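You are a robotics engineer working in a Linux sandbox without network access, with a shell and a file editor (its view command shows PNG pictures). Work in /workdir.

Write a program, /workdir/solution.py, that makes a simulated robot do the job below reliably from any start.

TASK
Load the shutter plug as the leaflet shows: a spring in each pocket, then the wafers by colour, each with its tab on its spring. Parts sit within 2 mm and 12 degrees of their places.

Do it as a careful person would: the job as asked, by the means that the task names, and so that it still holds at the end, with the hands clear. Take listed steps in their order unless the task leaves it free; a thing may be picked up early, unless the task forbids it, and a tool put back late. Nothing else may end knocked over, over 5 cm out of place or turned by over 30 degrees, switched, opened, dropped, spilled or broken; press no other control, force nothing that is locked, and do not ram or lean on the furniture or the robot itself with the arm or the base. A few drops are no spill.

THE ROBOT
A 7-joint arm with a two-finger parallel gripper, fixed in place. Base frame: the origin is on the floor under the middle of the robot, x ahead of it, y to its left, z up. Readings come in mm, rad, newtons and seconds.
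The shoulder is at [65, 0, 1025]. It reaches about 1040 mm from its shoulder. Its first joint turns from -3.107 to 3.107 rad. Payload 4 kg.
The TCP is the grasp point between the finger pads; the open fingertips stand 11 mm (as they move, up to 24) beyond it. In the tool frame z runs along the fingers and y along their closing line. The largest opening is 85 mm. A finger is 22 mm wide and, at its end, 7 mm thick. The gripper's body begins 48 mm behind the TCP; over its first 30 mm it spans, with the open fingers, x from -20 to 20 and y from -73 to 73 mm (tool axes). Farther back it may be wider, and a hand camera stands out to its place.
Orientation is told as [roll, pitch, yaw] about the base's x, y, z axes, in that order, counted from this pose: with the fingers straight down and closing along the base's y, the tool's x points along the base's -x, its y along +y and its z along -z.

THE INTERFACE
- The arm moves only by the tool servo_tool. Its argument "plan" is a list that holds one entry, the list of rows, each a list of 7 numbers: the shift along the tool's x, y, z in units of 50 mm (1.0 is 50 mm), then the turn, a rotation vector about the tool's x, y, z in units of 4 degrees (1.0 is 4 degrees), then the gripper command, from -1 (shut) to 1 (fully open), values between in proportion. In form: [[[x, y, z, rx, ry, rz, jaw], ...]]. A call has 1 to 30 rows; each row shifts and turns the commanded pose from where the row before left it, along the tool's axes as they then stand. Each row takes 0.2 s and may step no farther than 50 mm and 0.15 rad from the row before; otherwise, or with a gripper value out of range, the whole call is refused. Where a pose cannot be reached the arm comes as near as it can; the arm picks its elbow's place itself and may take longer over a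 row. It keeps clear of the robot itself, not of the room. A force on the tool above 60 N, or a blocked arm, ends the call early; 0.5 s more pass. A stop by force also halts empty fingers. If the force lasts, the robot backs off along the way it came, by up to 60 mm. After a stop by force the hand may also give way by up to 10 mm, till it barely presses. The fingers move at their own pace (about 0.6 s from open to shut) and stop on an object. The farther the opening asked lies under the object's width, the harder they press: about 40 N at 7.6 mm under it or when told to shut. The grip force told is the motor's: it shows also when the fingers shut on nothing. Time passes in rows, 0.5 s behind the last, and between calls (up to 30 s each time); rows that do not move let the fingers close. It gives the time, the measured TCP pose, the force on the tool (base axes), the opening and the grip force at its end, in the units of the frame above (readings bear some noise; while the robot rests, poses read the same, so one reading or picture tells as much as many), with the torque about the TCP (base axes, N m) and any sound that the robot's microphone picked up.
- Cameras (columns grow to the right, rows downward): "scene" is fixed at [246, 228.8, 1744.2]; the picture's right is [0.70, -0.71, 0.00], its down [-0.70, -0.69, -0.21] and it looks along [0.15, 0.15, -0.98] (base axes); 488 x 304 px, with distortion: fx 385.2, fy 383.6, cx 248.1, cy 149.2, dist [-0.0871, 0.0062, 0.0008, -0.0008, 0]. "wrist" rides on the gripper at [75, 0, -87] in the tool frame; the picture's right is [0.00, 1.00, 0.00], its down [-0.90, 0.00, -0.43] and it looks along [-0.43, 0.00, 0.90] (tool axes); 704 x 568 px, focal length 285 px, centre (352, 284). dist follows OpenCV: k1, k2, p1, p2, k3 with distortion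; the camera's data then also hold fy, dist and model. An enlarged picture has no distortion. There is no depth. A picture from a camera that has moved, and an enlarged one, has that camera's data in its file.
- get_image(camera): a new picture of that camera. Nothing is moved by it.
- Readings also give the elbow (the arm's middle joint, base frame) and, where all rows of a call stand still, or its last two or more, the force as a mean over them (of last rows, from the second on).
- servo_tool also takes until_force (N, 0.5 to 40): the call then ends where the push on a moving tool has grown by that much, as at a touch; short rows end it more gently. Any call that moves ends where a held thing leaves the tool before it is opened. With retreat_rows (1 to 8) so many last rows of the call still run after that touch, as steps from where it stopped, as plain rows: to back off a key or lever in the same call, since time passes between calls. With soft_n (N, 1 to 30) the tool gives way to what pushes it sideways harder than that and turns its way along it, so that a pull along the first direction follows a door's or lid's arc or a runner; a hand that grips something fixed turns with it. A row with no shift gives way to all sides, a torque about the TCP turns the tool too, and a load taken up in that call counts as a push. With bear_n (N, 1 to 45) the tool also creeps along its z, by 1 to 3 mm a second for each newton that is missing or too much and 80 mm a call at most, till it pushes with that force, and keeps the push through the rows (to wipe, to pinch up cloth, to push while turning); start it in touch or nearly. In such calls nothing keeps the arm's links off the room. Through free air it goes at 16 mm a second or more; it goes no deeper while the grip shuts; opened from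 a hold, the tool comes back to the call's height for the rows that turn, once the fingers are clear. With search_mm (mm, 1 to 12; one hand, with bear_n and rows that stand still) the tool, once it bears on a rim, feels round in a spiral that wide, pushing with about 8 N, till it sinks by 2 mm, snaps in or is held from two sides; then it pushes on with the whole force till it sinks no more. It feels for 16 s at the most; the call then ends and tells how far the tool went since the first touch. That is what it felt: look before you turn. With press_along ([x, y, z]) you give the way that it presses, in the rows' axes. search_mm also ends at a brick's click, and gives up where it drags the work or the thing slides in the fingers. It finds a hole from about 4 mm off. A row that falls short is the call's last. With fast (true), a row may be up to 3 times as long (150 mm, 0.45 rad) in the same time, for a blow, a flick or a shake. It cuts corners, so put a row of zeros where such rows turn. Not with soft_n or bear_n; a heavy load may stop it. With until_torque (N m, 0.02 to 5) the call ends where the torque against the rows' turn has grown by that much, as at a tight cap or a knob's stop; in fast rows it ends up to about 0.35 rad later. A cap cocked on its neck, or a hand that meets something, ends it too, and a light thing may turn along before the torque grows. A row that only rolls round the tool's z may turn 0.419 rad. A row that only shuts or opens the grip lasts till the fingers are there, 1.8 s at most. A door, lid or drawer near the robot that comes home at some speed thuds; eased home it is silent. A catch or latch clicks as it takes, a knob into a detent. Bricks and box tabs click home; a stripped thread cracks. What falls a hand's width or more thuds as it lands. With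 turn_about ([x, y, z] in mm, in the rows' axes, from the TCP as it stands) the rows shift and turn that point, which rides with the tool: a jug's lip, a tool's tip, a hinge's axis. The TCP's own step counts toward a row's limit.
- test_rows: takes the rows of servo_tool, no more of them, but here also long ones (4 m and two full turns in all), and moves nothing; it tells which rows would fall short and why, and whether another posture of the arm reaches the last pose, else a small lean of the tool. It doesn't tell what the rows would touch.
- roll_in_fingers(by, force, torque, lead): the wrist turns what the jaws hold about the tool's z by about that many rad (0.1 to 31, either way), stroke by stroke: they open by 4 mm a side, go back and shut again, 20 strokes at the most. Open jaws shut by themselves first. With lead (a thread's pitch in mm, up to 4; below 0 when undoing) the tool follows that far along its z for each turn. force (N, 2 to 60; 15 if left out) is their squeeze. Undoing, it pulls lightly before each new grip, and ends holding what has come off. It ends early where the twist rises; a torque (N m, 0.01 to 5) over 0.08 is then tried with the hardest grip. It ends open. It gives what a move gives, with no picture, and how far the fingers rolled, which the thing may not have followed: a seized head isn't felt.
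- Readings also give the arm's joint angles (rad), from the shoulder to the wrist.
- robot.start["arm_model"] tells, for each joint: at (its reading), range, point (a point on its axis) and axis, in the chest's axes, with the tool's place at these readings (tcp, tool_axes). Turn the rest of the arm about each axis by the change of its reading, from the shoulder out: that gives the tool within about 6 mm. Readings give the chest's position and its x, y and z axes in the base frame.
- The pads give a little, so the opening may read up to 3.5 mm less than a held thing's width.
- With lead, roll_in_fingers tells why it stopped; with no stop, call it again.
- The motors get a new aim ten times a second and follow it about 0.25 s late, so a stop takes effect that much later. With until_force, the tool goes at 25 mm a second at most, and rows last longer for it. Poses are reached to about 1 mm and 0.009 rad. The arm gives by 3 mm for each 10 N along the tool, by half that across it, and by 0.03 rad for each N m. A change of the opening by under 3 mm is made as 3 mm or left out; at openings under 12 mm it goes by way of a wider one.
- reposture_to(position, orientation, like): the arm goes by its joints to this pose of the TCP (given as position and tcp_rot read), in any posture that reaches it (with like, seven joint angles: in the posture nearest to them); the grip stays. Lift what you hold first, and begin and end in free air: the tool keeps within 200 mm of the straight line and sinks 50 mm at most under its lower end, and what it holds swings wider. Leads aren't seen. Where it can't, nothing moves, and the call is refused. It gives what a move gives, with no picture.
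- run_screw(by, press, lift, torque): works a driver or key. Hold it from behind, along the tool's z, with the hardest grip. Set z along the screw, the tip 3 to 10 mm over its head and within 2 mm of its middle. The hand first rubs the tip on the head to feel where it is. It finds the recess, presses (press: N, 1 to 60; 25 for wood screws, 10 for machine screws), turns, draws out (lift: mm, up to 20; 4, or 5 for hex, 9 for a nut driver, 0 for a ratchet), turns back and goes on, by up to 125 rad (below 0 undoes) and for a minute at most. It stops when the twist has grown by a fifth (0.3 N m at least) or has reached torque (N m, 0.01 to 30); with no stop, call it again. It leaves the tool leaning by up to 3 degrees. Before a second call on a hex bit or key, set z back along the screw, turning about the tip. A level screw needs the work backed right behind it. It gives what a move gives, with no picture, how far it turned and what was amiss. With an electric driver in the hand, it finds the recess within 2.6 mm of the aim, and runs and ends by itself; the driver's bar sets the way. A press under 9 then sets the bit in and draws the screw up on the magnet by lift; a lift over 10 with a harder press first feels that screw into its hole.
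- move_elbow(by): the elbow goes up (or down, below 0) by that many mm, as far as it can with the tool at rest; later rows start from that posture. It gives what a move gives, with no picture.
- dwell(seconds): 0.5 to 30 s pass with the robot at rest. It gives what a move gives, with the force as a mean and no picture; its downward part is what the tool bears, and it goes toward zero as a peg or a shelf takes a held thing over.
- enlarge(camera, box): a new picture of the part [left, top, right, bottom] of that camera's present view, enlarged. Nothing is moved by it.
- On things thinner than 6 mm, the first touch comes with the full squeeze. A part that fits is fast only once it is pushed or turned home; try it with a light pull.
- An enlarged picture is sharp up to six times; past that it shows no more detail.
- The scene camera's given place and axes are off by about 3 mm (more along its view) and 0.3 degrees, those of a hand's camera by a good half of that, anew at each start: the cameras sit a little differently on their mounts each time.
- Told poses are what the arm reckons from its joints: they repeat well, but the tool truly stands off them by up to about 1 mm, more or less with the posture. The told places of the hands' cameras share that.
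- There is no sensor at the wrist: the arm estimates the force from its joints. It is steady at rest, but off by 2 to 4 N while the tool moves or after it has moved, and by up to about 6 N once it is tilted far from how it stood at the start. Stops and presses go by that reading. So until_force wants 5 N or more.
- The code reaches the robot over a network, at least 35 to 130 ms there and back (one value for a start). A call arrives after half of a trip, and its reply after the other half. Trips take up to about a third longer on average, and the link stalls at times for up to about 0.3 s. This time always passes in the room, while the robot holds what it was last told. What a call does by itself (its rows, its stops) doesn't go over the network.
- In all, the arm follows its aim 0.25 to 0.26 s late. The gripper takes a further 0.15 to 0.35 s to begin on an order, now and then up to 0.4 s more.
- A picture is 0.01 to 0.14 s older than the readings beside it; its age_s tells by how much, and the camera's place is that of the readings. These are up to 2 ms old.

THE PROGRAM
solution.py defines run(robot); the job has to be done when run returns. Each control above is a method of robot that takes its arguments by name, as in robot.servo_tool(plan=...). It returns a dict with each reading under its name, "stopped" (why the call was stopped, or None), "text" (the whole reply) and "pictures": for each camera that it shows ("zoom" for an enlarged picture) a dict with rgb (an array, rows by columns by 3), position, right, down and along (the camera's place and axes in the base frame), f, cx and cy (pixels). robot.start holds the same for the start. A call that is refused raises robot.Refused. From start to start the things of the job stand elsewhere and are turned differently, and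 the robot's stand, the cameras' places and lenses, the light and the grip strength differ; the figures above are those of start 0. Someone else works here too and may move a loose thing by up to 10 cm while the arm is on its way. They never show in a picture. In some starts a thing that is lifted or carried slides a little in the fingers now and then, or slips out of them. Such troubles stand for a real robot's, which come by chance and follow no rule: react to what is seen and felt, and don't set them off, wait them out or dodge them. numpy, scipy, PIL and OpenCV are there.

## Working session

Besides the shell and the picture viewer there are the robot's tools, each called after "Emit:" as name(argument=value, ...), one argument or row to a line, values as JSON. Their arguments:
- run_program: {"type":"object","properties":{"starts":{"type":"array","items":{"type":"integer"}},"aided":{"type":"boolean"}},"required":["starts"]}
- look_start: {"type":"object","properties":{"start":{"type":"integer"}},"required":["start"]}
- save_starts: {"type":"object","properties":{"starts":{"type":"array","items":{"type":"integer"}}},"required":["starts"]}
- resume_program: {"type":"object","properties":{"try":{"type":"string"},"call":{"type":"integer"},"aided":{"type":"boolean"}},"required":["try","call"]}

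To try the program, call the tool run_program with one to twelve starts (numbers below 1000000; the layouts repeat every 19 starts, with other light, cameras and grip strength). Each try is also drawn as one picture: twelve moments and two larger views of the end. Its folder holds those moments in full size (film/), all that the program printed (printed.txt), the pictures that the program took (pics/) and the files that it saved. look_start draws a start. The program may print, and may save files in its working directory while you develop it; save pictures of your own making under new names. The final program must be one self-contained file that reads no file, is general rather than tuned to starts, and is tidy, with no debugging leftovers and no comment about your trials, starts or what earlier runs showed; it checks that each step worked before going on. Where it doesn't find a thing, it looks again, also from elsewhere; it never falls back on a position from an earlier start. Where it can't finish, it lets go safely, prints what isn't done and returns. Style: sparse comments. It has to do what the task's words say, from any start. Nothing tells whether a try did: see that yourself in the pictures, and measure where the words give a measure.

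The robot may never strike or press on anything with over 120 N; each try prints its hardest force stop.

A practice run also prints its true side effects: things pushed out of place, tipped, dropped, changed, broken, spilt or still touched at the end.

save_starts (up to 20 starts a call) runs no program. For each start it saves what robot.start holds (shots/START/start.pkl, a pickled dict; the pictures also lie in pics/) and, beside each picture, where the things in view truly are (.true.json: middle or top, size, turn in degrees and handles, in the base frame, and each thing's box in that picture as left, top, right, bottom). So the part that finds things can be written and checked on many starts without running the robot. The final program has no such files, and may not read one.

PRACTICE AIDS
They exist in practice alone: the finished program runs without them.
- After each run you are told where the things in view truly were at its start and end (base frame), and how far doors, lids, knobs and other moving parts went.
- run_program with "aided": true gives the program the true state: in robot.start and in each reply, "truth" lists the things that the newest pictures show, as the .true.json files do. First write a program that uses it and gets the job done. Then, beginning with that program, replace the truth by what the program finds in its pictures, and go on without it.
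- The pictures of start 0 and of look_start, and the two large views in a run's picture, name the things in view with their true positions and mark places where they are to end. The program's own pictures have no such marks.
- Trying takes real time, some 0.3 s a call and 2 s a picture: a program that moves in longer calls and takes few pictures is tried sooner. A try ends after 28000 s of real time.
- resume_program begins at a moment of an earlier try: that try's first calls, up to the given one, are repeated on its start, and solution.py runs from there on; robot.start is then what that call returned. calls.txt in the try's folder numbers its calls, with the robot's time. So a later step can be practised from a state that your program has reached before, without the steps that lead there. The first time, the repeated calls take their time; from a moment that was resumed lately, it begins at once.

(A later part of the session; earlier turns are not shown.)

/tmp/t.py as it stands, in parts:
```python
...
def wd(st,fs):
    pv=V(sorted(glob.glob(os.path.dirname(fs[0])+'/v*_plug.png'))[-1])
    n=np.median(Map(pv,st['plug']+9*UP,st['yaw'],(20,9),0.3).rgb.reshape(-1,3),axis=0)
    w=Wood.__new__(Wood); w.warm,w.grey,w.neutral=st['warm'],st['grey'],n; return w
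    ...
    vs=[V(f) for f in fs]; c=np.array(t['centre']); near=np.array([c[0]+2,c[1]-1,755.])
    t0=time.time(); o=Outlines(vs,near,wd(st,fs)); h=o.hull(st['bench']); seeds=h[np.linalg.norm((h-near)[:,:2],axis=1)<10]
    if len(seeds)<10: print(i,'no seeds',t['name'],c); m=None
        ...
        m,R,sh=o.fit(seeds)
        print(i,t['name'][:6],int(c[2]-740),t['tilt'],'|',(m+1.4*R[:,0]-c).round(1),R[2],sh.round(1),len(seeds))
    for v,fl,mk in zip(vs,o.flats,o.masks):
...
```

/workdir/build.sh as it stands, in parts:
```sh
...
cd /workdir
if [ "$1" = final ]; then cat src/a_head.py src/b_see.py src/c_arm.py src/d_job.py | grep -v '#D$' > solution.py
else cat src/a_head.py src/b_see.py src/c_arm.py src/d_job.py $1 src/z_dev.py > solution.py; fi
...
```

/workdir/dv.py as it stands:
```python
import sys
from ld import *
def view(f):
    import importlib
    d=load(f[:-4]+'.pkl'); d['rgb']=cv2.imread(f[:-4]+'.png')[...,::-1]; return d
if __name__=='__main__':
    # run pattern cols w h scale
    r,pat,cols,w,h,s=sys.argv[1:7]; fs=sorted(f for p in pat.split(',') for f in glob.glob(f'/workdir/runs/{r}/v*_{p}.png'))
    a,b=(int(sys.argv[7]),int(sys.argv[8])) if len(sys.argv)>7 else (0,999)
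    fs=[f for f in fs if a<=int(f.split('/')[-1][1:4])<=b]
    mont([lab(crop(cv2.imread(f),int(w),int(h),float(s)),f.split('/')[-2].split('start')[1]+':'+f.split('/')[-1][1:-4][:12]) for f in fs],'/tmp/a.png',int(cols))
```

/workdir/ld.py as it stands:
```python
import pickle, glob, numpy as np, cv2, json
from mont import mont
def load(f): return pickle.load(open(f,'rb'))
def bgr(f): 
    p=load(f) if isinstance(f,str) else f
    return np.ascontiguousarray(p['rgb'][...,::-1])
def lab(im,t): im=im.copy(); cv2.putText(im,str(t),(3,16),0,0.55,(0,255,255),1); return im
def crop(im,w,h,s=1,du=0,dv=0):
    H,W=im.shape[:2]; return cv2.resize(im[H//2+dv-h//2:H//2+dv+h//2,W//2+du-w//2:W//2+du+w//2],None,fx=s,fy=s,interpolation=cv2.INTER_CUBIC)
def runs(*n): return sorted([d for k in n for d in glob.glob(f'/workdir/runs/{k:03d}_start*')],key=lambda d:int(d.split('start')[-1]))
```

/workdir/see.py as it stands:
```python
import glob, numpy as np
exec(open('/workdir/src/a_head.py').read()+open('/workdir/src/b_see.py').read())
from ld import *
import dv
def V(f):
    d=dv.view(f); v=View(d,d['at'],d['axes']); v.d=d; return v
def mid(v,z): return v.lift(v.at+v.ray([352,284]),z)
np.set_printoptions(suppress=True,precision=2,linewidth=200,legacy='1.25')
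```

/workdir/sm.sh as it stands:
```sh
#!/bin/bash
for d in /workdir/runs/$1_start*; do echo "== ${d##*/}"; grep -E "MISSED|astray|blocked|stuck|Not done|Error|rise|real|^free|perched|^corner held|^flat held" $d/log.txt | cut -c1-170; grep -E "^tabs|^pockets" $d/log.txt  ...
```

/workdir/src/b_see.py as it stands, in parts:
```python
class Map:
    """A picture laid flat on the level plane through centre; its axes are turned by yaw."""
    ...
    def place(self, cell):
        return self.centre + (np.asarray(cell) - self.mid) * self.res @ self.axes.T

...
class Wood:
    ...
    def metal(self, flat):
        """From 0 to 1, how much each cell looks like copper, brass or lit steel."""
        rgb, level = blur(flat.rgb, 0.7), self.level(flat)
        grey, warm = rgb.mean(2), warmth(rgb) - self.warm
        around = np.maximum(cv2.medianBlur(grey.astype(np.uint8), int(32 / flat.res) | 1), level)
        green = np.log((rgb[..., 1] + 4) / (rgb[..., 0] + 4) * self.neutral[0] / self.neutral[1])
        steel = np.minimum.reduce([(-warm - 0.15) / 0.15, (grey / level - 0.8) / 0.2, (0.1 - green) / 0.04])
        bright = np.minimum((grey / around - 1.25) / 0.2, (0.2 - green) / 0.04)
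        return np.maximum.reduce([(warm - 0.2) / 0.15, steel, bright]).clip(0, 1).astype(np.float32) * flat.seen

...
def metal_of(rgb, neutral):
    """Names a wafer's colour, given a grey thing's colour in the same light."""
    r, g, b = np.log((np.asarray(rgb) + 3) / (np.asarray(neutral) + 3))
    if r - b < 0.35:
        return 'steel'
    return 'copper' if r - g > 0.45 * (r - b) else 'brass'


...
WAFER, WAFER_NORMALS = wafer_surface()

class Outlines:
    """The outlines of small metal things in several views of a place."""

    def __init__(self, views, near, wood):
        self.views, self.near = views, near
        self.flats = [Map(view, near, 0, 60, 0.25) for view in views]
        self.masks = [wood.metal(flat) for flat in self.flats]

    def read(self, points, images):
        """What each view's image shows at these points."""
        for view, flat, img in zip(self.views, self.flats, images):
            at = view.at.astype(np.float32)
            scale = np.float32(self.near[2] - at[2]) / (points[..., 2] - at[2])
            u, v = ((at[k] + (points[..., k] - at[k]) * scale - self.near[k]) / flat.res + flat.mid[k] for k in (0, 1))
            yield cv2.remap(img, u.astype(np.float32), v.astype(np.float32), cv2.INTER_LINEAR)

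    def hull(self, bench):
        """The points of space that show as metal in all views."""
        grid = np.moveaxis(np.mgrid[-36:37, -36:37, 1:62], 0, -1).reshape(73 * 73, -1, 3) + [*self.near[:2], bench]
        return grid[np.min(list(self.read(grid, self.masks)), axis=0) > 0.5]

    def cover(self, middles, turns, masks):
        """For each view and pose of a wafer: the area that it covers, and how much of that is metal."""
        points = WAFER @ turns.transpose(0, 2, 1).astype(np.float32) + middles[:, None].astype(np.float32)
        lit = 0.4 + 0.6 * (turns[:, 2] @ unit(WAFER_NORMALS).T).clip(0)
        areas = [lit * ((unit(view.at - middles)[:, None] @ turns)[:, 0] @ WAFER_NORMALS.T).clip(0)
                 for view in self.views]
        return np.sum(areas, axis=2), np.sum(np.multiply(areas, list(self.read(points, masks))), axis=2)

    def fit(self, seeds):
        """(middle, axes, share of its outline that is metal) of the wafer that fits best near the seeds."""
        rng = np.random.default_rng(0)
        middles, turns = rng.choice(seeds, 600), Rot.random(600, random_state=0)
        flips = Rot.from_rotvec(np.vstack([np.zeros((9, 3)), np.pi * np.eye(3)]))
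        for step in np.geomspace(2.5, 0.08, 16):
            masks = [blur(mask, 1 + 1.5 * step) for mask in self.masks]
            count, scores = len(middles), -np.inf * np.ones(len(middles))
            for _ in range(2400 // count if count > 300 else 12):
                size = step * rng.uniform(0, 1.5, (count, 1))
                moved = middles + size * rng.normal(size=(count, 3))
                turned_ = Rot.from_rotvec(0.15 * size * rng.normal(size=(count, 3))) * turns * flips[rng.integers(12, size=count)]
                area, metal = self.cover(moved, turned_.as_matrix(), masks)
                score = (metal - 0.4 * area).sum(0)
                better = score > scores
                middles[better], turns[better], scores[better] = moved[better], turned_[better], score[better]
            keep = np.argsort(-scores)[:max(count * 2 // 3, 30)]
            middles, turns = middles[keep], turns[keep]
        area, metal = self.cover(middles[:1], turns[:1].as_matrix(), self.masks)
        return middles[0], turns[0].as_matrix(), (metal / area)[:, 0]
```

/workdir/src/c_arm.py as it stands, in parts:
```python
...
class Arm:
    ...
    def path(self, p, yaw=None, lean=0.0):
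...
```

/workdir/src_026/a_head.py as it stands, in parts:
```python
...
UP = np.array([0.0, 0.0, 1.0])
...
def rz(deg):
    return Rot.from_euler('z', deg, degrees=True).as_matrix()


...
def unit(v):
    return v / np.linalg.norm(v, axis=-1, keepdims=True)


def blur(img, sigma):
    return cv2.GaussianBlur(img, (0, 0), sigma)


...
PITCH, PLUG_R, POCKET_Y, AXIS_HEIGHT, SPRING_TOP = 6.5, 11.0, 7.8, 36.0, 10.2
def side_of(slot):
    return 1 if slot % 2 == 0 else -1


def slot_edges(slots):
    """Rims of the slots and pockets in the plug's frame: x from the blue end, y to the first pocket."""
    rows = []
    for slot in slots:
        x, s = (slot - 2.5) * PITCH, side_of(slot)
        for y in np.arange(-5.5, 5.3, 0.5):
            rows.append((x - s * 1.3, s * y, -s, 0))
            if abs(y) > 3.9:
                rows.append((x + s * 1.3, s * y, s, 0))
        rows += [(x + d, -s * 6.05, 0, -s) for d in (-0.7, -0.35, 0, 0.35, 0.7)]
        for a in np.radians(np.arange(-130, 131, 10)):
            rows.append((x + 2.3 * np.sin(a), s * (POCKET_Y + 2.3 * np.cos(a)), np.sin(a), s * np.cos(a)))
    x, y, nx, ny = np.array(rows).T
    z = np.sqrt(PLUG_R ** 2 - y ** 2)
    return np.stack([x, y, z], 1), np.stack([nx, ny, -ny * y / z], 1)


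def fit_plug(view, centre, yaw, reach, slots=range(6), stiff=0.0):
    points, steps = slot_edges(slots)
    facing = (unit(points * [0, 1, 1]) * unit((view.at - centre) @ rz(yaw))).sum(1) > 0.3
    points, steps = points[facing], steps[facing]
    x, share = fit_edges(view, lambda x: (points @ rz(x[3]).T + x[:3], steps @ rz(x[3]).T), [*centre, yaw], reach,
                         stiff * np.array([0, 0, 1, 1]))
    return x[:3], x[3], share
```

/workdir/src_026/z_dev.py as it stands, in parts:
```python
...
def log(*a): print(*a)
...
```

View /tmp/a.png

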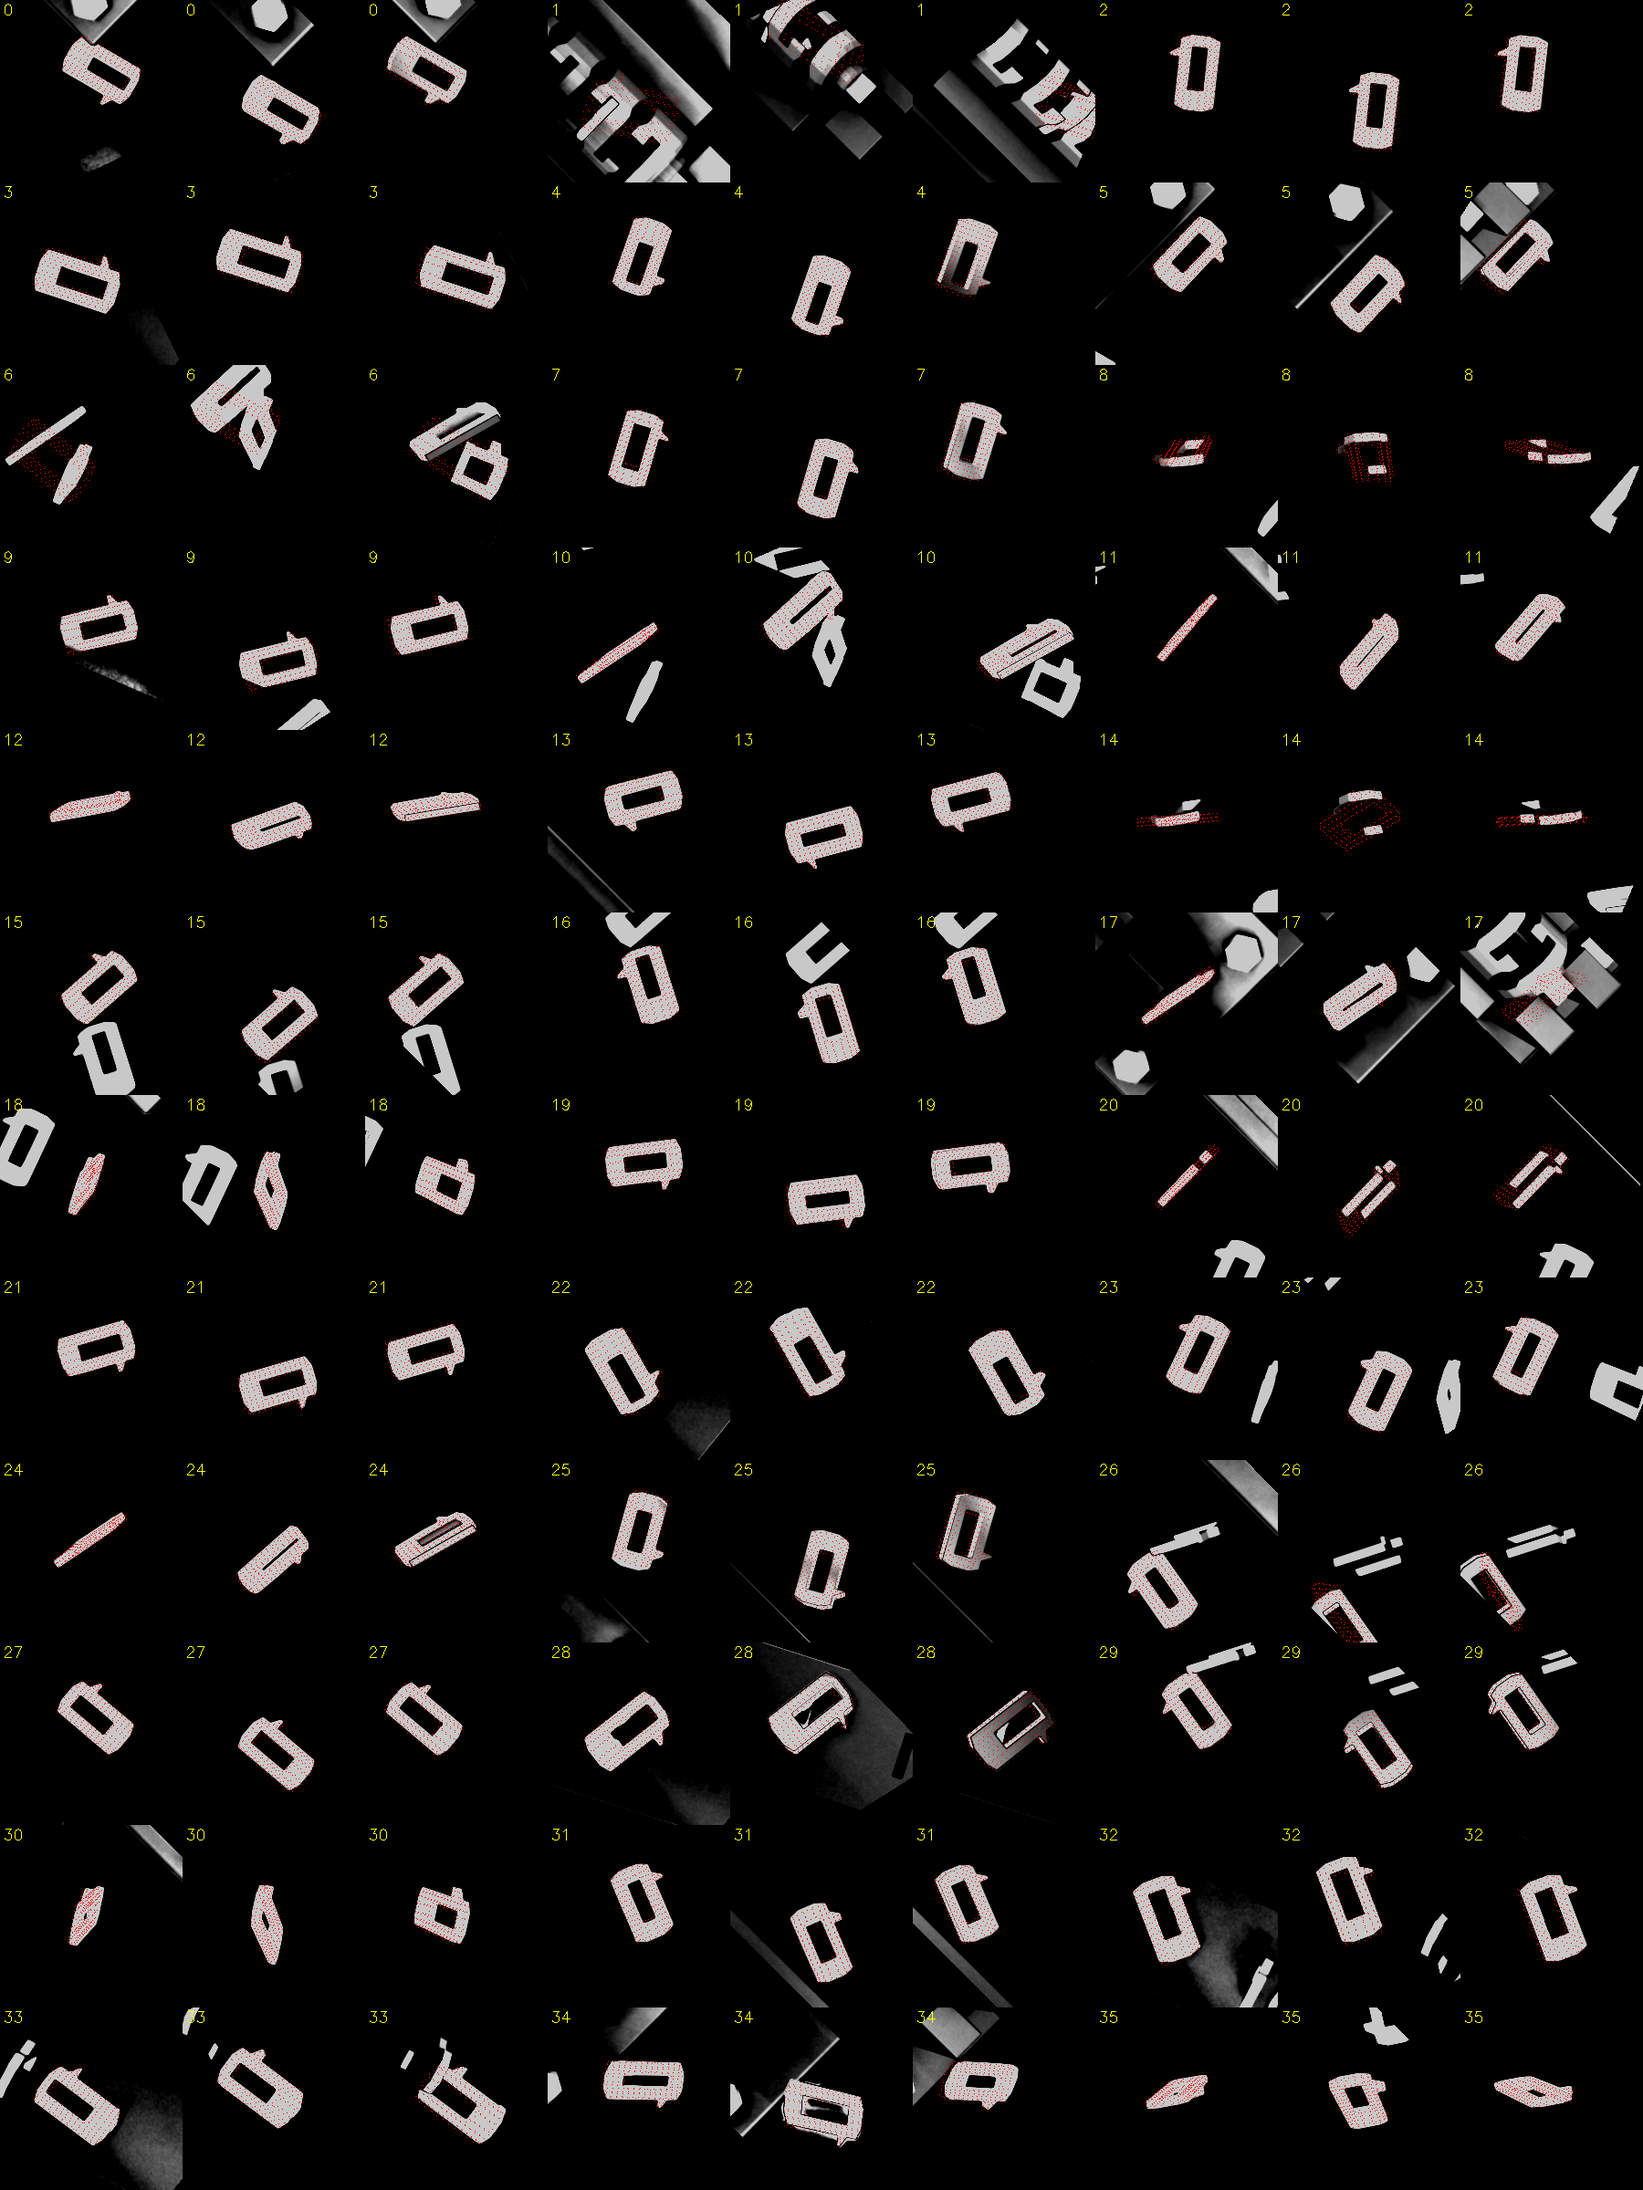

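```bash
cd /workdir && python3 - <<'E'
s=open('src/b_see.py').read()
s=s.replace('''        steel = np.minimum.reduce([(-warm - 0.15) / 0.15, (grey / level - 0.8) / 0.2, (0.1 - green) / 0.04])
''','''        steel = np.minimum.reduce([(-warm - 0.1) / 0.2, np.maximum((grey / level - 0.8) / 0.2, 0.35), (0.1 - green) / 0.04])
''')
a=s.index("class Outlines:")
s=s[:a]+'''class Outlines:
    """The outlines of small metal things in several views of a place."""

    def __init__(self, views, near, bench, wood):
        self.views, self.near, self.bench = views, near, bench
        self.flats = [Map(view, near, 0, 60, 0.25) for view in views]
        self.masks = [wood.metal(flat) for flat in self.flats]
        grid = np.moveaxis(np.mgrid[-36:37, -36:37, 1:62], 0, -1).reshape(73 * 73, -1, 3) + [*near[:2], bench]
        self.hull = grid[self.read(grid, self.masks).min(0) > 0.6]

    def read(self, points, images):
        """What each view's image shows at these points."""
        values = []
        for view, flat, img in zip(self.views, self.flats, images):
            at = (view.at - self.near).astype(np.float32)
            rays = (points - view.at).astype(np.float32)
            u, v = ((at[k] - rays[..., k] * at[2] / rays[..., 2]) / flat.res + int(flat.mid[k]) for k in (0, 1))
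            values.append(cv2.remap(img, u, v, cv2.INTER_LINEAR))
        return np.array(values)

    def show(self, middles, turns, images):
        """For wafers in these poses, by view and surface point: its area, how far it faces up, what is seen there."""
        areas = [((unit(view.at - middles)[:, None] @ turns)[:, 0] @ WAFER_NORMALS.T).clip(0) for view in self.views]
        lit = (1.5 * turns[:, 2] @ unit(WAFER_NORMALS).T).clip(0, 1)
        return np.array(areas), lit, self.read(WAFER @ turns.transpose(0, 2, 1) + middles[:, None], images)

    def fit(self, seeds, count=1500):
        """(middle, axes, share of its lit outline that is metal) of the wafer that fits best through the seeds."""
        rng, turns = np.random.default_rng(0), Rot.random(count, random_state=0)
        middles = rng.choice(seeds, count) - turns.apply(rng.choice(WAFER, count))
        flips = Rot.from_rotvec(np.vstack([np.zeros((9, 3)), np.pi * np.eye(3)]))
        for step in np.geomspace(2.5, 0.06, 16):
            masks, scores = [blur(mask, 0.7 + 1.5 * step) for mask in self.masks], np.full(count, -np.inf)
            for _ in range(int(np.clip(6000 / count, 5, 25))):
                size = step * rng.uniform(0, 1.5, (count, 1))
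                moved = middles + size * rng.normal(size=(count, 3))
                spun = Rot.from_rotvec(0.15 * size * rng.normal(size=(count, 3))) * turns * flips[rng.integers(12, size=count)]
                moved[:, 2] = np.maximum(moved[:, 2], self.bench - 0.5 - (spun.as_matrix()[:, 2] @ WAFER.T).min(1))
                areas, lit, metal = self.show(moved, spun.as_matrix(), masks)
                score = (areas * (0.6 + 0.4 * lit) * (metal - 0.15 - 0.35 * lit)).sum((0, 2))
                better = score > scores
                middles[better], turns[better], scores[better] = moved[better], spun[better], score[better]
            count = max(count * 2 // 3, 20)
            keep = np.argsort(-scores)[:count]
            middles, turns = middles[keep], turns[keep]
        areas, lit, metal = self.show(middles[:1], turns[:1].as_matrix(), self.masks)
        return middles[0], turns[0].as_matrix(), (areas * lit * metal).sum() / (areas * lit).sum()

    def colour(self, middle, turn):
        areas, _, rgb = self.show(middle[None], turn[None], [flat.rgb for flat in self.flats])
        rgb = rgb[areas > 0.5]
        return np.median(rgb[(rgb.max(1) <= max(240, rgb.max(1).min()))], axis=0)
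'''
open('src/b_see.py','w').write(s)
t=open('/tmp/t.py').read()
t=t.replace("o=Outlines(vs,near,wd(st,fs)); h=o.hull(st['bench'])","w=wd(st,fs); o=Outlines(vs,near,st['bench'],w); h=o.hull").replace("sh.round(1),len(seeds))","round(sh,2),len(seeds),metal_of(o.colour(m,R),w.neutral),np.log((o.colour(m,R)+3)/(w.neutral+3))@np.array([[1,0,-1],[1,-1,0]]).T,round(time.time()-t0,1))")
open('/tmp/t.py','w').write(t)
E
python3 -c "import os;exec(open('/tmp/t.py').read())"
```

```text
0 copper 1 90 | [0.2 0.  0.1] [-0.02  0.01  1.  ] 0.95 586 copper [1.08 0.65] 1.2
1 brass  36 0 | [ 3.2  1.2 -0.6] [ 0.16  0.98 -0.12] 0.81 439 steel [0.13 0.06] 1.1
2 steel  1 90 | [0.2 0.4 0.9] [ 0.02  0.01 -1.  ] 0.97 759 steel [-0.04  0.04] 1.0
3 steel  20 90 | [-0.   0.6  0.4] [ 0.05  0.01 -1.  ] 0.98 740 steel [-0.04  0.04] 1.1
4 copper 1 90 | [-0.  -0.3  0.4] [-0.02  0.02 -1.  ] 0.89 620 copper [1.06 0.64] 1.1
5 brass  1 90 | [-0.3 -0.   0.3] [-0.08 -0.03  1.  ] 0.92 516 brass [0.96 0.26] 1.2
6 copper 23 0 | [-5.7  8.2  0.8] [-0.99  0.12  0.1 ] 0.97 404 copper [0.97 0.67] 1.2
7 brass  1 90 | [ 1.2 -0.6  0.9] [-0.03 -0.02  1.  ] 0.93 593 brass [0.95 0.25] 1.0
8 steel  11 0 | [ 0.8 -0.4  1.6] [ 0.08  1.   -0.  ] 0.86 77 copper [0.35 0.18] 1.0
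9 steel  1 90 | [ 0.3 -0.1  1.4] [-0.01  0.01 -1.  ] 0.95 625 steel [-0.02  0.07] 1.0
10 copper 25 79 | [ 0.2 -1.1  0.8] [-0.98  0.18 -0.03] 0.99 780 copper [1.26 0.62] 1.0
11 brass  7 90 | [ 0.1 -0.1  1. ] [ 1.   -0.01 -0.04] 0.99 479 brass [1.49 0.43] 0.9
12 copper 6 79 | [0.1 1.  0.9] [-0.98  0.19 -0.02] 1.0 784 copper [1.38 0.78] 0.9
13 brass  1 90 | [0.3 0.5 1.1] [-0.06 -0.04 -1.  ] 0.97 770 brass [1.06 0.31] 0.9
14 steel  11 0 | [-0.4  0.8  1.5] [0.03 1.   0.  ] 0.85 92 brass [0.36 0.15] 0.9
15 steel  1 90 | [-0.3  0.8  1.3] [ 0.02 -0.01 -1.  ] 0.97 680 steel [-0.03  0.05] 0.9
16 copper 1 90 | [0.3 0.3 0.5] [-0.12  0.04 -0.99] 0.97 798 copper [1.09 0.67] 0.9
17 brass  15 90 | [-0.5  1.1 -1.5] [-0.99 -0.12 -0.08] 0.92 420 brass [0.69 0.13] 0.9
18 copper 11 0 | [0.6 0.2 1.3] [ 0.01  1.   -0.01] 1.0 701 copper [1.35 0.74] 0.9
19 brass  1 90 | [-0.1  0.6  1.1] [-0.09  0.03  1.  ] 0.94 704 brass [1.02 0.29] 0.9
20 steel  7 90 | [ 0.7 -0.1  1.8] [1.   0.04 0.  ] 0.94 156 steel [0.34 0.2 ] 0.9
21 steel  1 90 | [ 0.6 -0.3  1.3] [-0.14  0.02  0.99] 0.97 673 steel [-0.02  0.06] 0.9
22 copper 20 90 | [0.4 0.5 0.9] [-0.04 -0.   -1.  ] 0.98 974 copper [1.09 0.65] 0.9
23 brass  1 90 | [ 0.4 -0.   1. ] [-0.01 -0.02 -1.  ] 0.97 732 brass [1.02 0.29] 0.9
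24 copper 6 79 | [0.2 0.4 0.2] [-0.99  0.17 -0.01] 0.94 427 copper [1.49 0.78] 0.9
25 brass  1 90 | [0.1 0.7 0.6] [-0.04 -0.03 -1.  ] 0.87 457 brass [1.03 0.26] 0.9
26 steel  7 90 | [0.7 0.3 2. ] [1.   0.01 0.02] 0.93 215 steel [0.24 0.13] 0.9
27 steel  1 90 | [0.9 0.9 1.4] [-0.09 -0.    1.  ] 0.97 733 steel [-0.01  0.05] 0.9
28 copper 20 90 | [ 0.7  0.2 -0.5] [0.08 0.   1.  ] 0.85 536 copper [1.02 0.63] 0.9
29 brass  1 90 | [0.4 1.  0.6] [-0.02  0.   -1.  ] 0.92 494 brass [0.9  0.22] 0.9
30 copper 11 0 | [-0.2 -0.3  0.2] [0.01 1.   0.02] 1.0 813 copper [1.2  0.66] 0.9
31 brass  1 90 | [-0.  -0.5  0.1] [-0.07 -0.01  1.  ] 0.97 647 brass [1.1 0.3] 0.9
32 steel  20 90 | [-0.6  0.1  0.8] [0.03 0.01 1.  ] 0.99 891 steel [-0.04  0.05] 0.9
33 copper 20 90 | [ 0.4 -0.3  0.5] [ 0.01 -0.04  1.  ] 0.98 1191 copper [1.12 0.69] 0.9
34 brass  5 106 | [ 0.3  0.1 -0.3] [-0.3  -0.27  0.91] 0.97 1144 brass [1.06 0.31] 0.9
35 copper 11 0 | [-0.3  0.1  0.4] [ 0.01  1.   -0.02] 1.0 860 copper [1.29 0.69] 0.9
36 brass  1 90 | [ 0.1 -0.3  0.7] [ 0.04 -0.02  1.  ] 0.97 842 brass [1.04 0.28] 0.9
37 steel  1 90 | [0.1 0.7 1.6] [-0.01  0.01 -1.  ] 0.97 871 steel [-0.05  0.04] 0.9
38 copper 20 90 | [ 0.3 -0.2  0.7] [-0.03  0.03  1.  ] 0.98 1232 copper [1.16 0.71] 0.9
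39 brass  1 90 | [ 0.  -0.1  1.2] [-0.   -0.06  1.  ] 0.97 917 brass [1.03 0.27] 0.9
40 copper 6 79 | [-0.2  0.5  0.6] [-0.99  0.15  0.04] 1.0 641 copper [1.46 0.77] 0.9
41 brass  1 90 | [-0.   0.6  1. ] [ 0.   -0.03 -1.  ] 0.96 833 brass [1.02 0.27] 0.9
42 steel  7 90 | [0.  0.7 1.7] [ 1.    0.01 -0.02] 0.93 221 steel [0.19 0.1 ] 0.9
43 steel  20 90 | [-0.5  1.   1.1] [-0.   -0.01 -1.  ] 0.98 954 steel [-0.04  0.05] 0.9
44 copper 30 0 | [-0.3  0.9  0.7] [-0.    1.    0.01] 1.0 577 copper [1.43 0.79] 1.0
45 brass  7 90 | [0.2 0.7 0.6] [ 1.   -0.02  0.03] 0.99 503 brass [1.47 0.41] 1.0
```

```bash
cd /workdir && sed -i 's/        areas, _, rgb = self.show(middle\[None\]/        areas, lit, rgb = self.show(middle[None]/; s/        rgb = rgb\[areas > 0.5\]/        rgb = rgb[areas * lit > 0.4]/' src/b_see.py && cp /tmp/t.py /tmp/tfit.py && python3 -c "import os;exec(open('/tmp/t.py').read())" | awk '{print $2, $(NF-3), $(NF-4), $(NF-5)}' | sed -n '9p;15p;21p;27p'; cat > /tmp/t.py <<'E'
from see import *
import glob,re
for d in sorted(glob.glob('runs/02[468]_start*')):
    L=open(d+'/log.txt').read() if os.path.exists(d+'/log.txt') else ''
    fits=re.findall(r'^fit \(array\(\[(.*?)\]\), (\S+),',L,re.M)
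    if len(fits)<4: continue
    plug=np.array([float(x) for x in fits[-1][0].split(',')]); yaw=float(fits[-1][1])
    fs=sorted(glob.glob(d+'/v*_slots.png'))
    for f in fs[-1:]+fs[3:4]:
        v=V(f)
        for sl in (0,-3,3,-6,6):
            p,y,s=fit_plug(v,plug+rz(yaw)[:,0]*sl,yaw,12,stiff=20.0)
            if s>0.5: break
        n=np.median(Map(v,p+9*UP,y,(20,9),0.3).rgb.reshape(-1,3),axis=0)
        out=[]
        for k in range(6):
            rgb=np.concatenate([Map(v,p+rz(y)@[(k-2.5)*PITCH,e,12.4],y,(0.5,0.8),0.1).rgb.reshape(-1,3) for e in (-4.4,4.4)])
            c=np.median(rgb,axis=0); r,g,b=np.log((c+3)/(n+3))
            out.append(f'{c.max()/n.max():.2f} {r-b:5.2f} {r-g:5.2f} {metal_of(c,n)[0]}')
        print(d[5:].replace('start',''),round(s,2),' | '.join(out))
E
python3 -c "import os;exec(open('/tmp/t.py').read())"
```

```text
steel steel 77 0.86
steel steel 92 0.85
steel steel 156 0.94
steel steel 215 0.93
026_13 0.87 1.43  1.19  0.66 c | 1.48  1.06  0.21 b | 0.07  0.05 -0.04 s | 0.07 -0.04 -0.07 s | 0.18 -0.08 -0.14 s | 0.21 -0.10 -0.11 s
026_16 0.76 1.40  1.15  0.65 c | 1.51  1.07  0.22 b | 1.37 -0.10 -0.04 s | 1.28 -0.08 -0.04 s | 1.62  1.12  0.63 c | 1.49  1.09  0.22 b
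026_16 0.85 1.43  1.17  0.65 c | 1.57  1.09  0.21 b | 1.36 -0.10 -0.05 s | 0.07  0.02 -0.04 s | 0.15 -0.04 -0.11 s | 0.19 -0.04 -0.09 s
026_2 0.86 1.50  1.16  0.65 c | 1.54  1.10  0.22 b | 1.26 -0.09 -0.05 s | 0.06  0.00 -0.08 s | 0.15 -0.01 -0.12 s | 0.19 -0.05 -0.08 s
026_2 0.86 1.50  1.16  0.65 c | 1.54  1.10  0.22 b | 1.26 -0.09 -0.05 s | 0.06  0.00 -0.08 s | 0.15 -0.01 -0.12 s | 0.19 -0.05 -0.08 s
026_5 0.21 0.97 -0.05 -0.02 s | 1.00 -0.06 -0.02 s | 1.03 -0.06 -0.02 s | 1.06 -0.04 -0.02 s | 1.09 -0.04 -0.02 s | 0.15 -0.03 -0.20 s
026_5 0.83 1.43  1.14  0.63 c | 1.48  1.07  0.20 b | 1.27 -0.06 -0.04 s | 0.09 -0.04 -0.06 s | 0.17 -0.05 -0.10 s | 0.20 -0.07 -0.08 s
026_8 0.62 1.37  1.15  0.65 c | 1.45  1.06  0.21 b | 1.29 -0.10 -0.03 s | 1.27 -0.06 -0.02 s | 1.56  1.09  0.62 c | 1.50  1.06  0.21 b
026_8 0.76 1.43  1.13  0.62 c | 1.50  1.04  0.19 b | 1.29 -0.10 -0.05 s | 0.10  0.05 -0.03 s | 0.19 -0.05 -0.11 s | 0.22 -0.06 -0.07 s
028_1 0.82 1.42  1.18  0.67 c | 0.23 -0.01 -0.05 s | 0.22  0.02 -0.04 s | 0.07  0.07 -0.04 s | 0.07  0.06 -0.05 s | 0.19  0.03 -0.05 s
028_10 0.9 1.48  1.19  0.65 c | 0.21  0.01 -0.04 s | 0.20  0.02 -0.07 s | 0.06  0.03 -0.05 s | 0.07  0.03 -0.04 s | 0.20  0.01 -0.09 s
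028_11 0.86 1.32  1.19  0.65 c | 0.23 -0.05 -0.08 s | 0.11 -0.04 -0.09 s | 0.10 -0.05 -0.08 s | 0.11 -0.10 -0.10 s | 0.22 -0.06 -0.08 s
028_12 0.83 1.39  1.16  0.66 c | 0.22 -0.06 -0.09 s | 0.20 -0.04 -0.08 s | 0.06 -0.02 -0.06 s | 0.06 -0.01 -0.08 s | 0.16 -0.05 -0.09 s
028_13 0.86 1.47  1.14  0.64 c | 0.21 -0.05 -0.08 s | 0.08 -0.02 -0.09 s | 0.08 -0.06 -0.08 s | 0.16 -0.06 -0.11 s | 0.22 -0.08 -0.10 s
028_14 0.76 1.15  0.87  0.57 c | 0.25 -0.02 -0.06 s | 0.23 -0.03 -0.08 s | 0.06  0.06 -0.06 s | 0.06 -0.01 -0.06 s | 0.19  0.00 -0.08 s
028_15 0.74 1.52  1.23  0.67 c | 0.17  0.03 -0.06 s | 0.05  0.04 -0.04 s | 0.06  0.04 -0.03 s | 0.10  0.07 -0.04 s | 0.18  0.01 -0.05 s
028_17 0.86 1.49  1.20  0.65 c | 0.23 -0.05 -0.07 s | 0.12  0.04 -0.06 s | 0.07  0.02 -0.08 s | 0.09  0.04 -0.06 s | 0.20  0.01 -0.05 s
028_2 0.89 1.53  1.22  0.66 c | 0.22 -0.02 -0.05 s | 0.21 -0.02 -0.08 s | 0.04  0.00 -0.05 s | 0.06  0.03 -0.04 s | 0.18  0.01 -0.07 s
028_3 0.93 1.49  1.21  0.67 c | 0.23 -0.03 -0.06 s | 0.22 -0.02 -0.07 s | 0.05  0.03 -0.06 s | 0.07 -0.00 -0.07 s | 0.18 -0.01 -0.08 s
028_6 0.83 1.46  1.20  0.65 c | 0.24 -0.05 -0.08 s | 0.19 -0.03 -0.09 s | 0.07 -0.01 -0.08 s | 0.06 -0.02 -0.09 s | 0.20 -0.04 -0.10 s
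028_9 0.85 1.48  1.17  0.65 c | 1.56  1.08  0.21 b | 0.09  0.03 -0.05 s | 0.07  0.00 -0.06 s | 0.07 -0.00 -0.06 s | 0.20 -0.04 -0.10 s
```

```bash
cd /workdir && grep -E "^tabs|^follow|^release|^pressed|MISSED" runs/026_start5/log.txt | tail -16; python3 dv.py '026_start5' slots,end 4 704 568 0.65 75 99
```

```text
follow [0.11 0.15 0.  ] 0.8380952380952381
release [-3.42  0.25  4.78]
pressed 0.7594421084586429
tabs [1.48 1.28 1.32 0.34 0.37 0.37]
follow [-0.14 -0.21 -0.  ] 0.8926174496644296
release [3.15 0.86 4.39]
pressed 0.45945410843376067
tabs [1.45 1.28 1.29 1.11 0.37 0.33]
follow [-0.44 -0.11 -0.01] 0.819047619047619
release [9.76 0.08 4.18]
pressed 0.05949010834672208
tabs [1.45 1.26 1.28 1.14 1.45 0.42]
follow [ 0.15  0.14 -0.  ] 0.7727272727272727
release [16.04  0.42  4.58]
pressed 0.35944210845866564
tabs [1.45 1.3  1.3  1.09 1.47 1.73]
```

View /tmp/a.png

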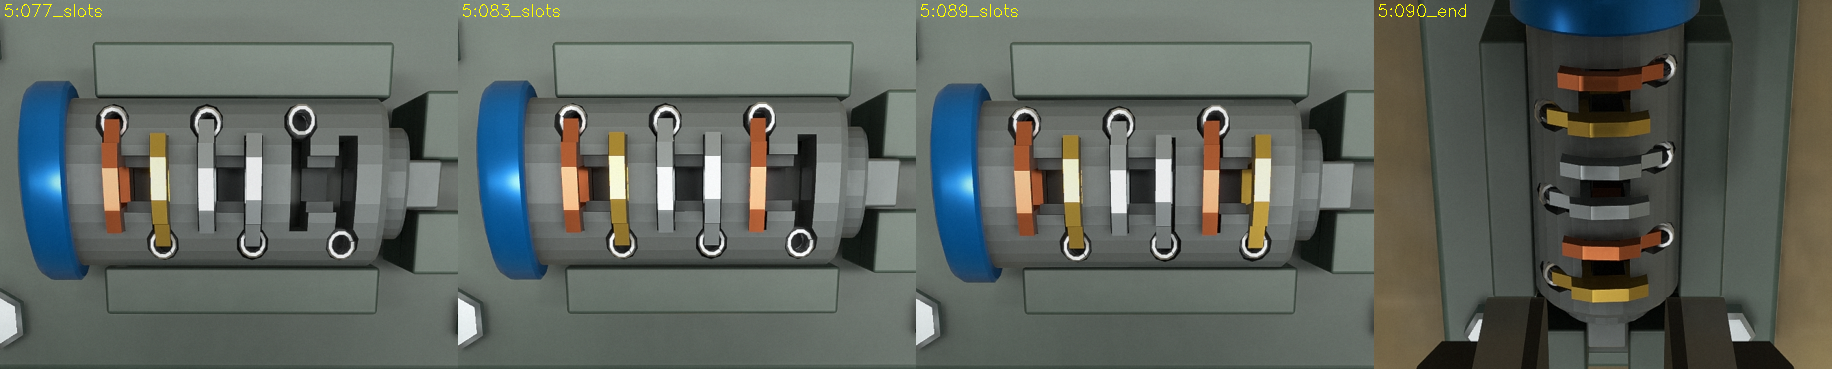

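```bash
cd /workdir && python3 - <<'E'
s=open('src/a_head.py').read()
a=s.index("def slot_edges(slots):")
s=s[:a]+'''def slot_edges(slots, pockets):
    """Rims of these slots and pockets in the plug's frame: x from the blue end, y to the first pocket."""
    rows = []
    for slot in slots:
        x, s = (slot - 2.5) * PITCH, side_of(slot)
        for y in np.arange(-5.5, 5.3, 0.5):
            rows.append((x - s * 1.3, s * y, -s, 0))
            if abs(y) > 3.9:
                rows.append((x + s * 1.3, s * y, s, 0))
        rows += [(x + d, -s * 6.05, 0, -s) for d in (-0.7, -0.35, 0, 0.35, 0.7)]
    for slot in pockets:
        x, s = (slot - 2.5) * PITCH, side_of(slot)
        for a in np.radians(np.arange(-130, 131, 10)):
            rows.append((x + 2.3 * np.sin(a), s * (POCKET_Y + 2.3 * np.cos(a)), np.sin(a), s * np.cos(a)))
    x, y, nx, ny = np.array(rows).T
    z = np.sqrt(PLUG_R ** 2 - y ** 2)
    return np.stack([x, y, z], 1), np.stack([nx, ny, -ny * y / z], 1)


def fit_plug(view, centre, yaw, reach, slots=range(6), pockets=range(6), stiff=0.0):
    points, steps = slot_edges(slots, pockets)
'''+s[s.index("    facing = (unit(points"):]
open('src/a_head.py','w').write(s)
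E
cat > /tmp/t.py <<'E'
from see import *
import glob,re
for d in sorted(glob.glob('runs/02[468]_start*')):
    L=open(d+'/log.txt').read() if os.path.exists(d+'/log.txt') else ''
    fits=re.findall(r'^fit \(array\(\[(.*?)\]\), (\S+),',L,re.M)
    if len(fits)<4: continue
    plug=np.array([float(x) for x in fits[-1][0].split(',')]); yaw=float(fits[-1][1])
    fs=sorted(glob.glob(d+'/v*_slots.png'))
    for n,f in enumerate(fs):
        if n<4 and '028' not in d or '028' in d and (n!=1 or d[-1] not in '124'): continue
        v=V(f); out=[]
        for sl in (0,-3,3,-6,6):
            p,y,s=fit_plug(v,plug+rz(yaw)[:,0]*sl,yaw,12,range(n,6),stiff=20.0)
            out.append(f'{((p-plug)@rz(yaw))[:2].round(1)} {y-yaw:.1f} {s:.2f}')
        print(d[5:].replace('start',''),n,' | '.join(out))
E
python3 -c "import os;exec(open('/tmp/t.py').read())"
```

```text
026_16 4 [-0.6 -0. ] -0.2 0.94 | [-1.9 -0.1] 0.0 0.20 | [ 3.  -1.5] 0.0 0.18 | [-7.1 -0.3] -0.0 0.20 | [6.3 0.1] 0.0 0.16
026_16 5 [-0.3 -0.2] -0.3 0.93 | [-1.2 -0.3] 0.2 0.20 | [1.3 0.9] -0.4 0.18 | [-6.2  1. ] -0.0 0.10 | [7.  0.9] -0.0 0.19
026_16 6 [-0.5  0.2] -0.2 0.94 | [-2.3 -1.1] -0.0 0.22 | [ 3.2 -1.2] 0.0 0.23 | [-6.1 -1.2] -0.0 0.14 | [ 7.  -1.2] 0.0 0.20
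026_5 4 [0.  0.1] 0.0 0.91 | [-4.   1.2] 0.6 0.23 | [1.1 0.1] 0.0 0.20 | [-6.6 -1.3] -0.0 0.23 | [6.5 0.2] 0.0 0.15
026_5 5 [-0.3  0. ] -0.0 0.89 | [-1.3  0. ] 0.0 0.17 | [1.9 1.2] -0.0 0.12 | [-6.9  1.3] -0.0 0.14 | [ 6.9 -1.5] 0.0 0.22
026_5 6 [-0.9 -0.2] 0.1 0.88 | [-1.8 -0.5] 0.0 0.20 | [3.  1.3] -0.0 0.21 | [-4.6  1.3] -0.0 0.22 | [7.4 1.2] -0.0 0.17
026_8 4 [-0.1  0.2] -0.2 0.92 | [-1.3  0.2] -0.0 0.17 | [ 3.7 -1.3] -0.0 0.14 | [-7.  -1.3] -0.0 0.15 | [ 7.  -1.3] -0.0 0.16
026_8 5 [0.2 0.2] -0.3 0.91 | [-3.6 -1.4] -0.0 0.18 | [ 1.2 -0.1] 0.0 0.14 | [-7.2 -1.3] -0.0 0.14 | [ 7.3 -1.4] -0.0 0.19
026_8 6 [0.1 0.2] -0.2 0.90 | [-3.5 -1.4] -0.0 0.18 | [ 1.1 -0.1] -0.0 0.17 | [-7.3 -1.4] -0.0 0.13 | [ 7.5 -1.4] 0.0 0.12
028_1 1 [ 0.2 -1.1] 0.0 0.22 | [-4.  -1.1] -0.0 0.14 | [ 2.5 -1.1] -0.0 0.18 | [-6.3  0.2] 0.4 0.88 | [6.7 0.3] 0.3 0.57
028_11 1 [-1.8  0.3] 0.0 0.25 | [-2.8  0.3] -0.0 0.92 | [ 3.8 -1.2] -0.0 0.29 | [-7.  -1.2] -0.0 0.11 | [ 4.4 -1.2] -0.0 0.18
028_12 1 [0.4 1. ] -0.2 0.20 | [-4.8 -0. ] 0.0 0.19 | [1.  1.1] -0.0 0.20 | [-6.2  0. ] 0.1 0.89 | [6.8 0.1] -0.0 0.57
028_14 1 [ 0.7 -0.9] 0.6 0.22 | [-4.6  0.4] 0.7 0.21 | [ 1.2 -0.8] 0.0 0.17 | [-5.9  0.4] 0.7 0.81 | [ 7.1 -0.4] 0.0 0.36
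028_2 1 [-1.  -1.2] -0.0 0.24 | [-1.  -1.2] -0.0 0.24 | [4.4 0.3] 0.0 0.17 | [-7.5  0.4] -0.3 0.95 | [5.5 0.3] -0.3 0.67
```

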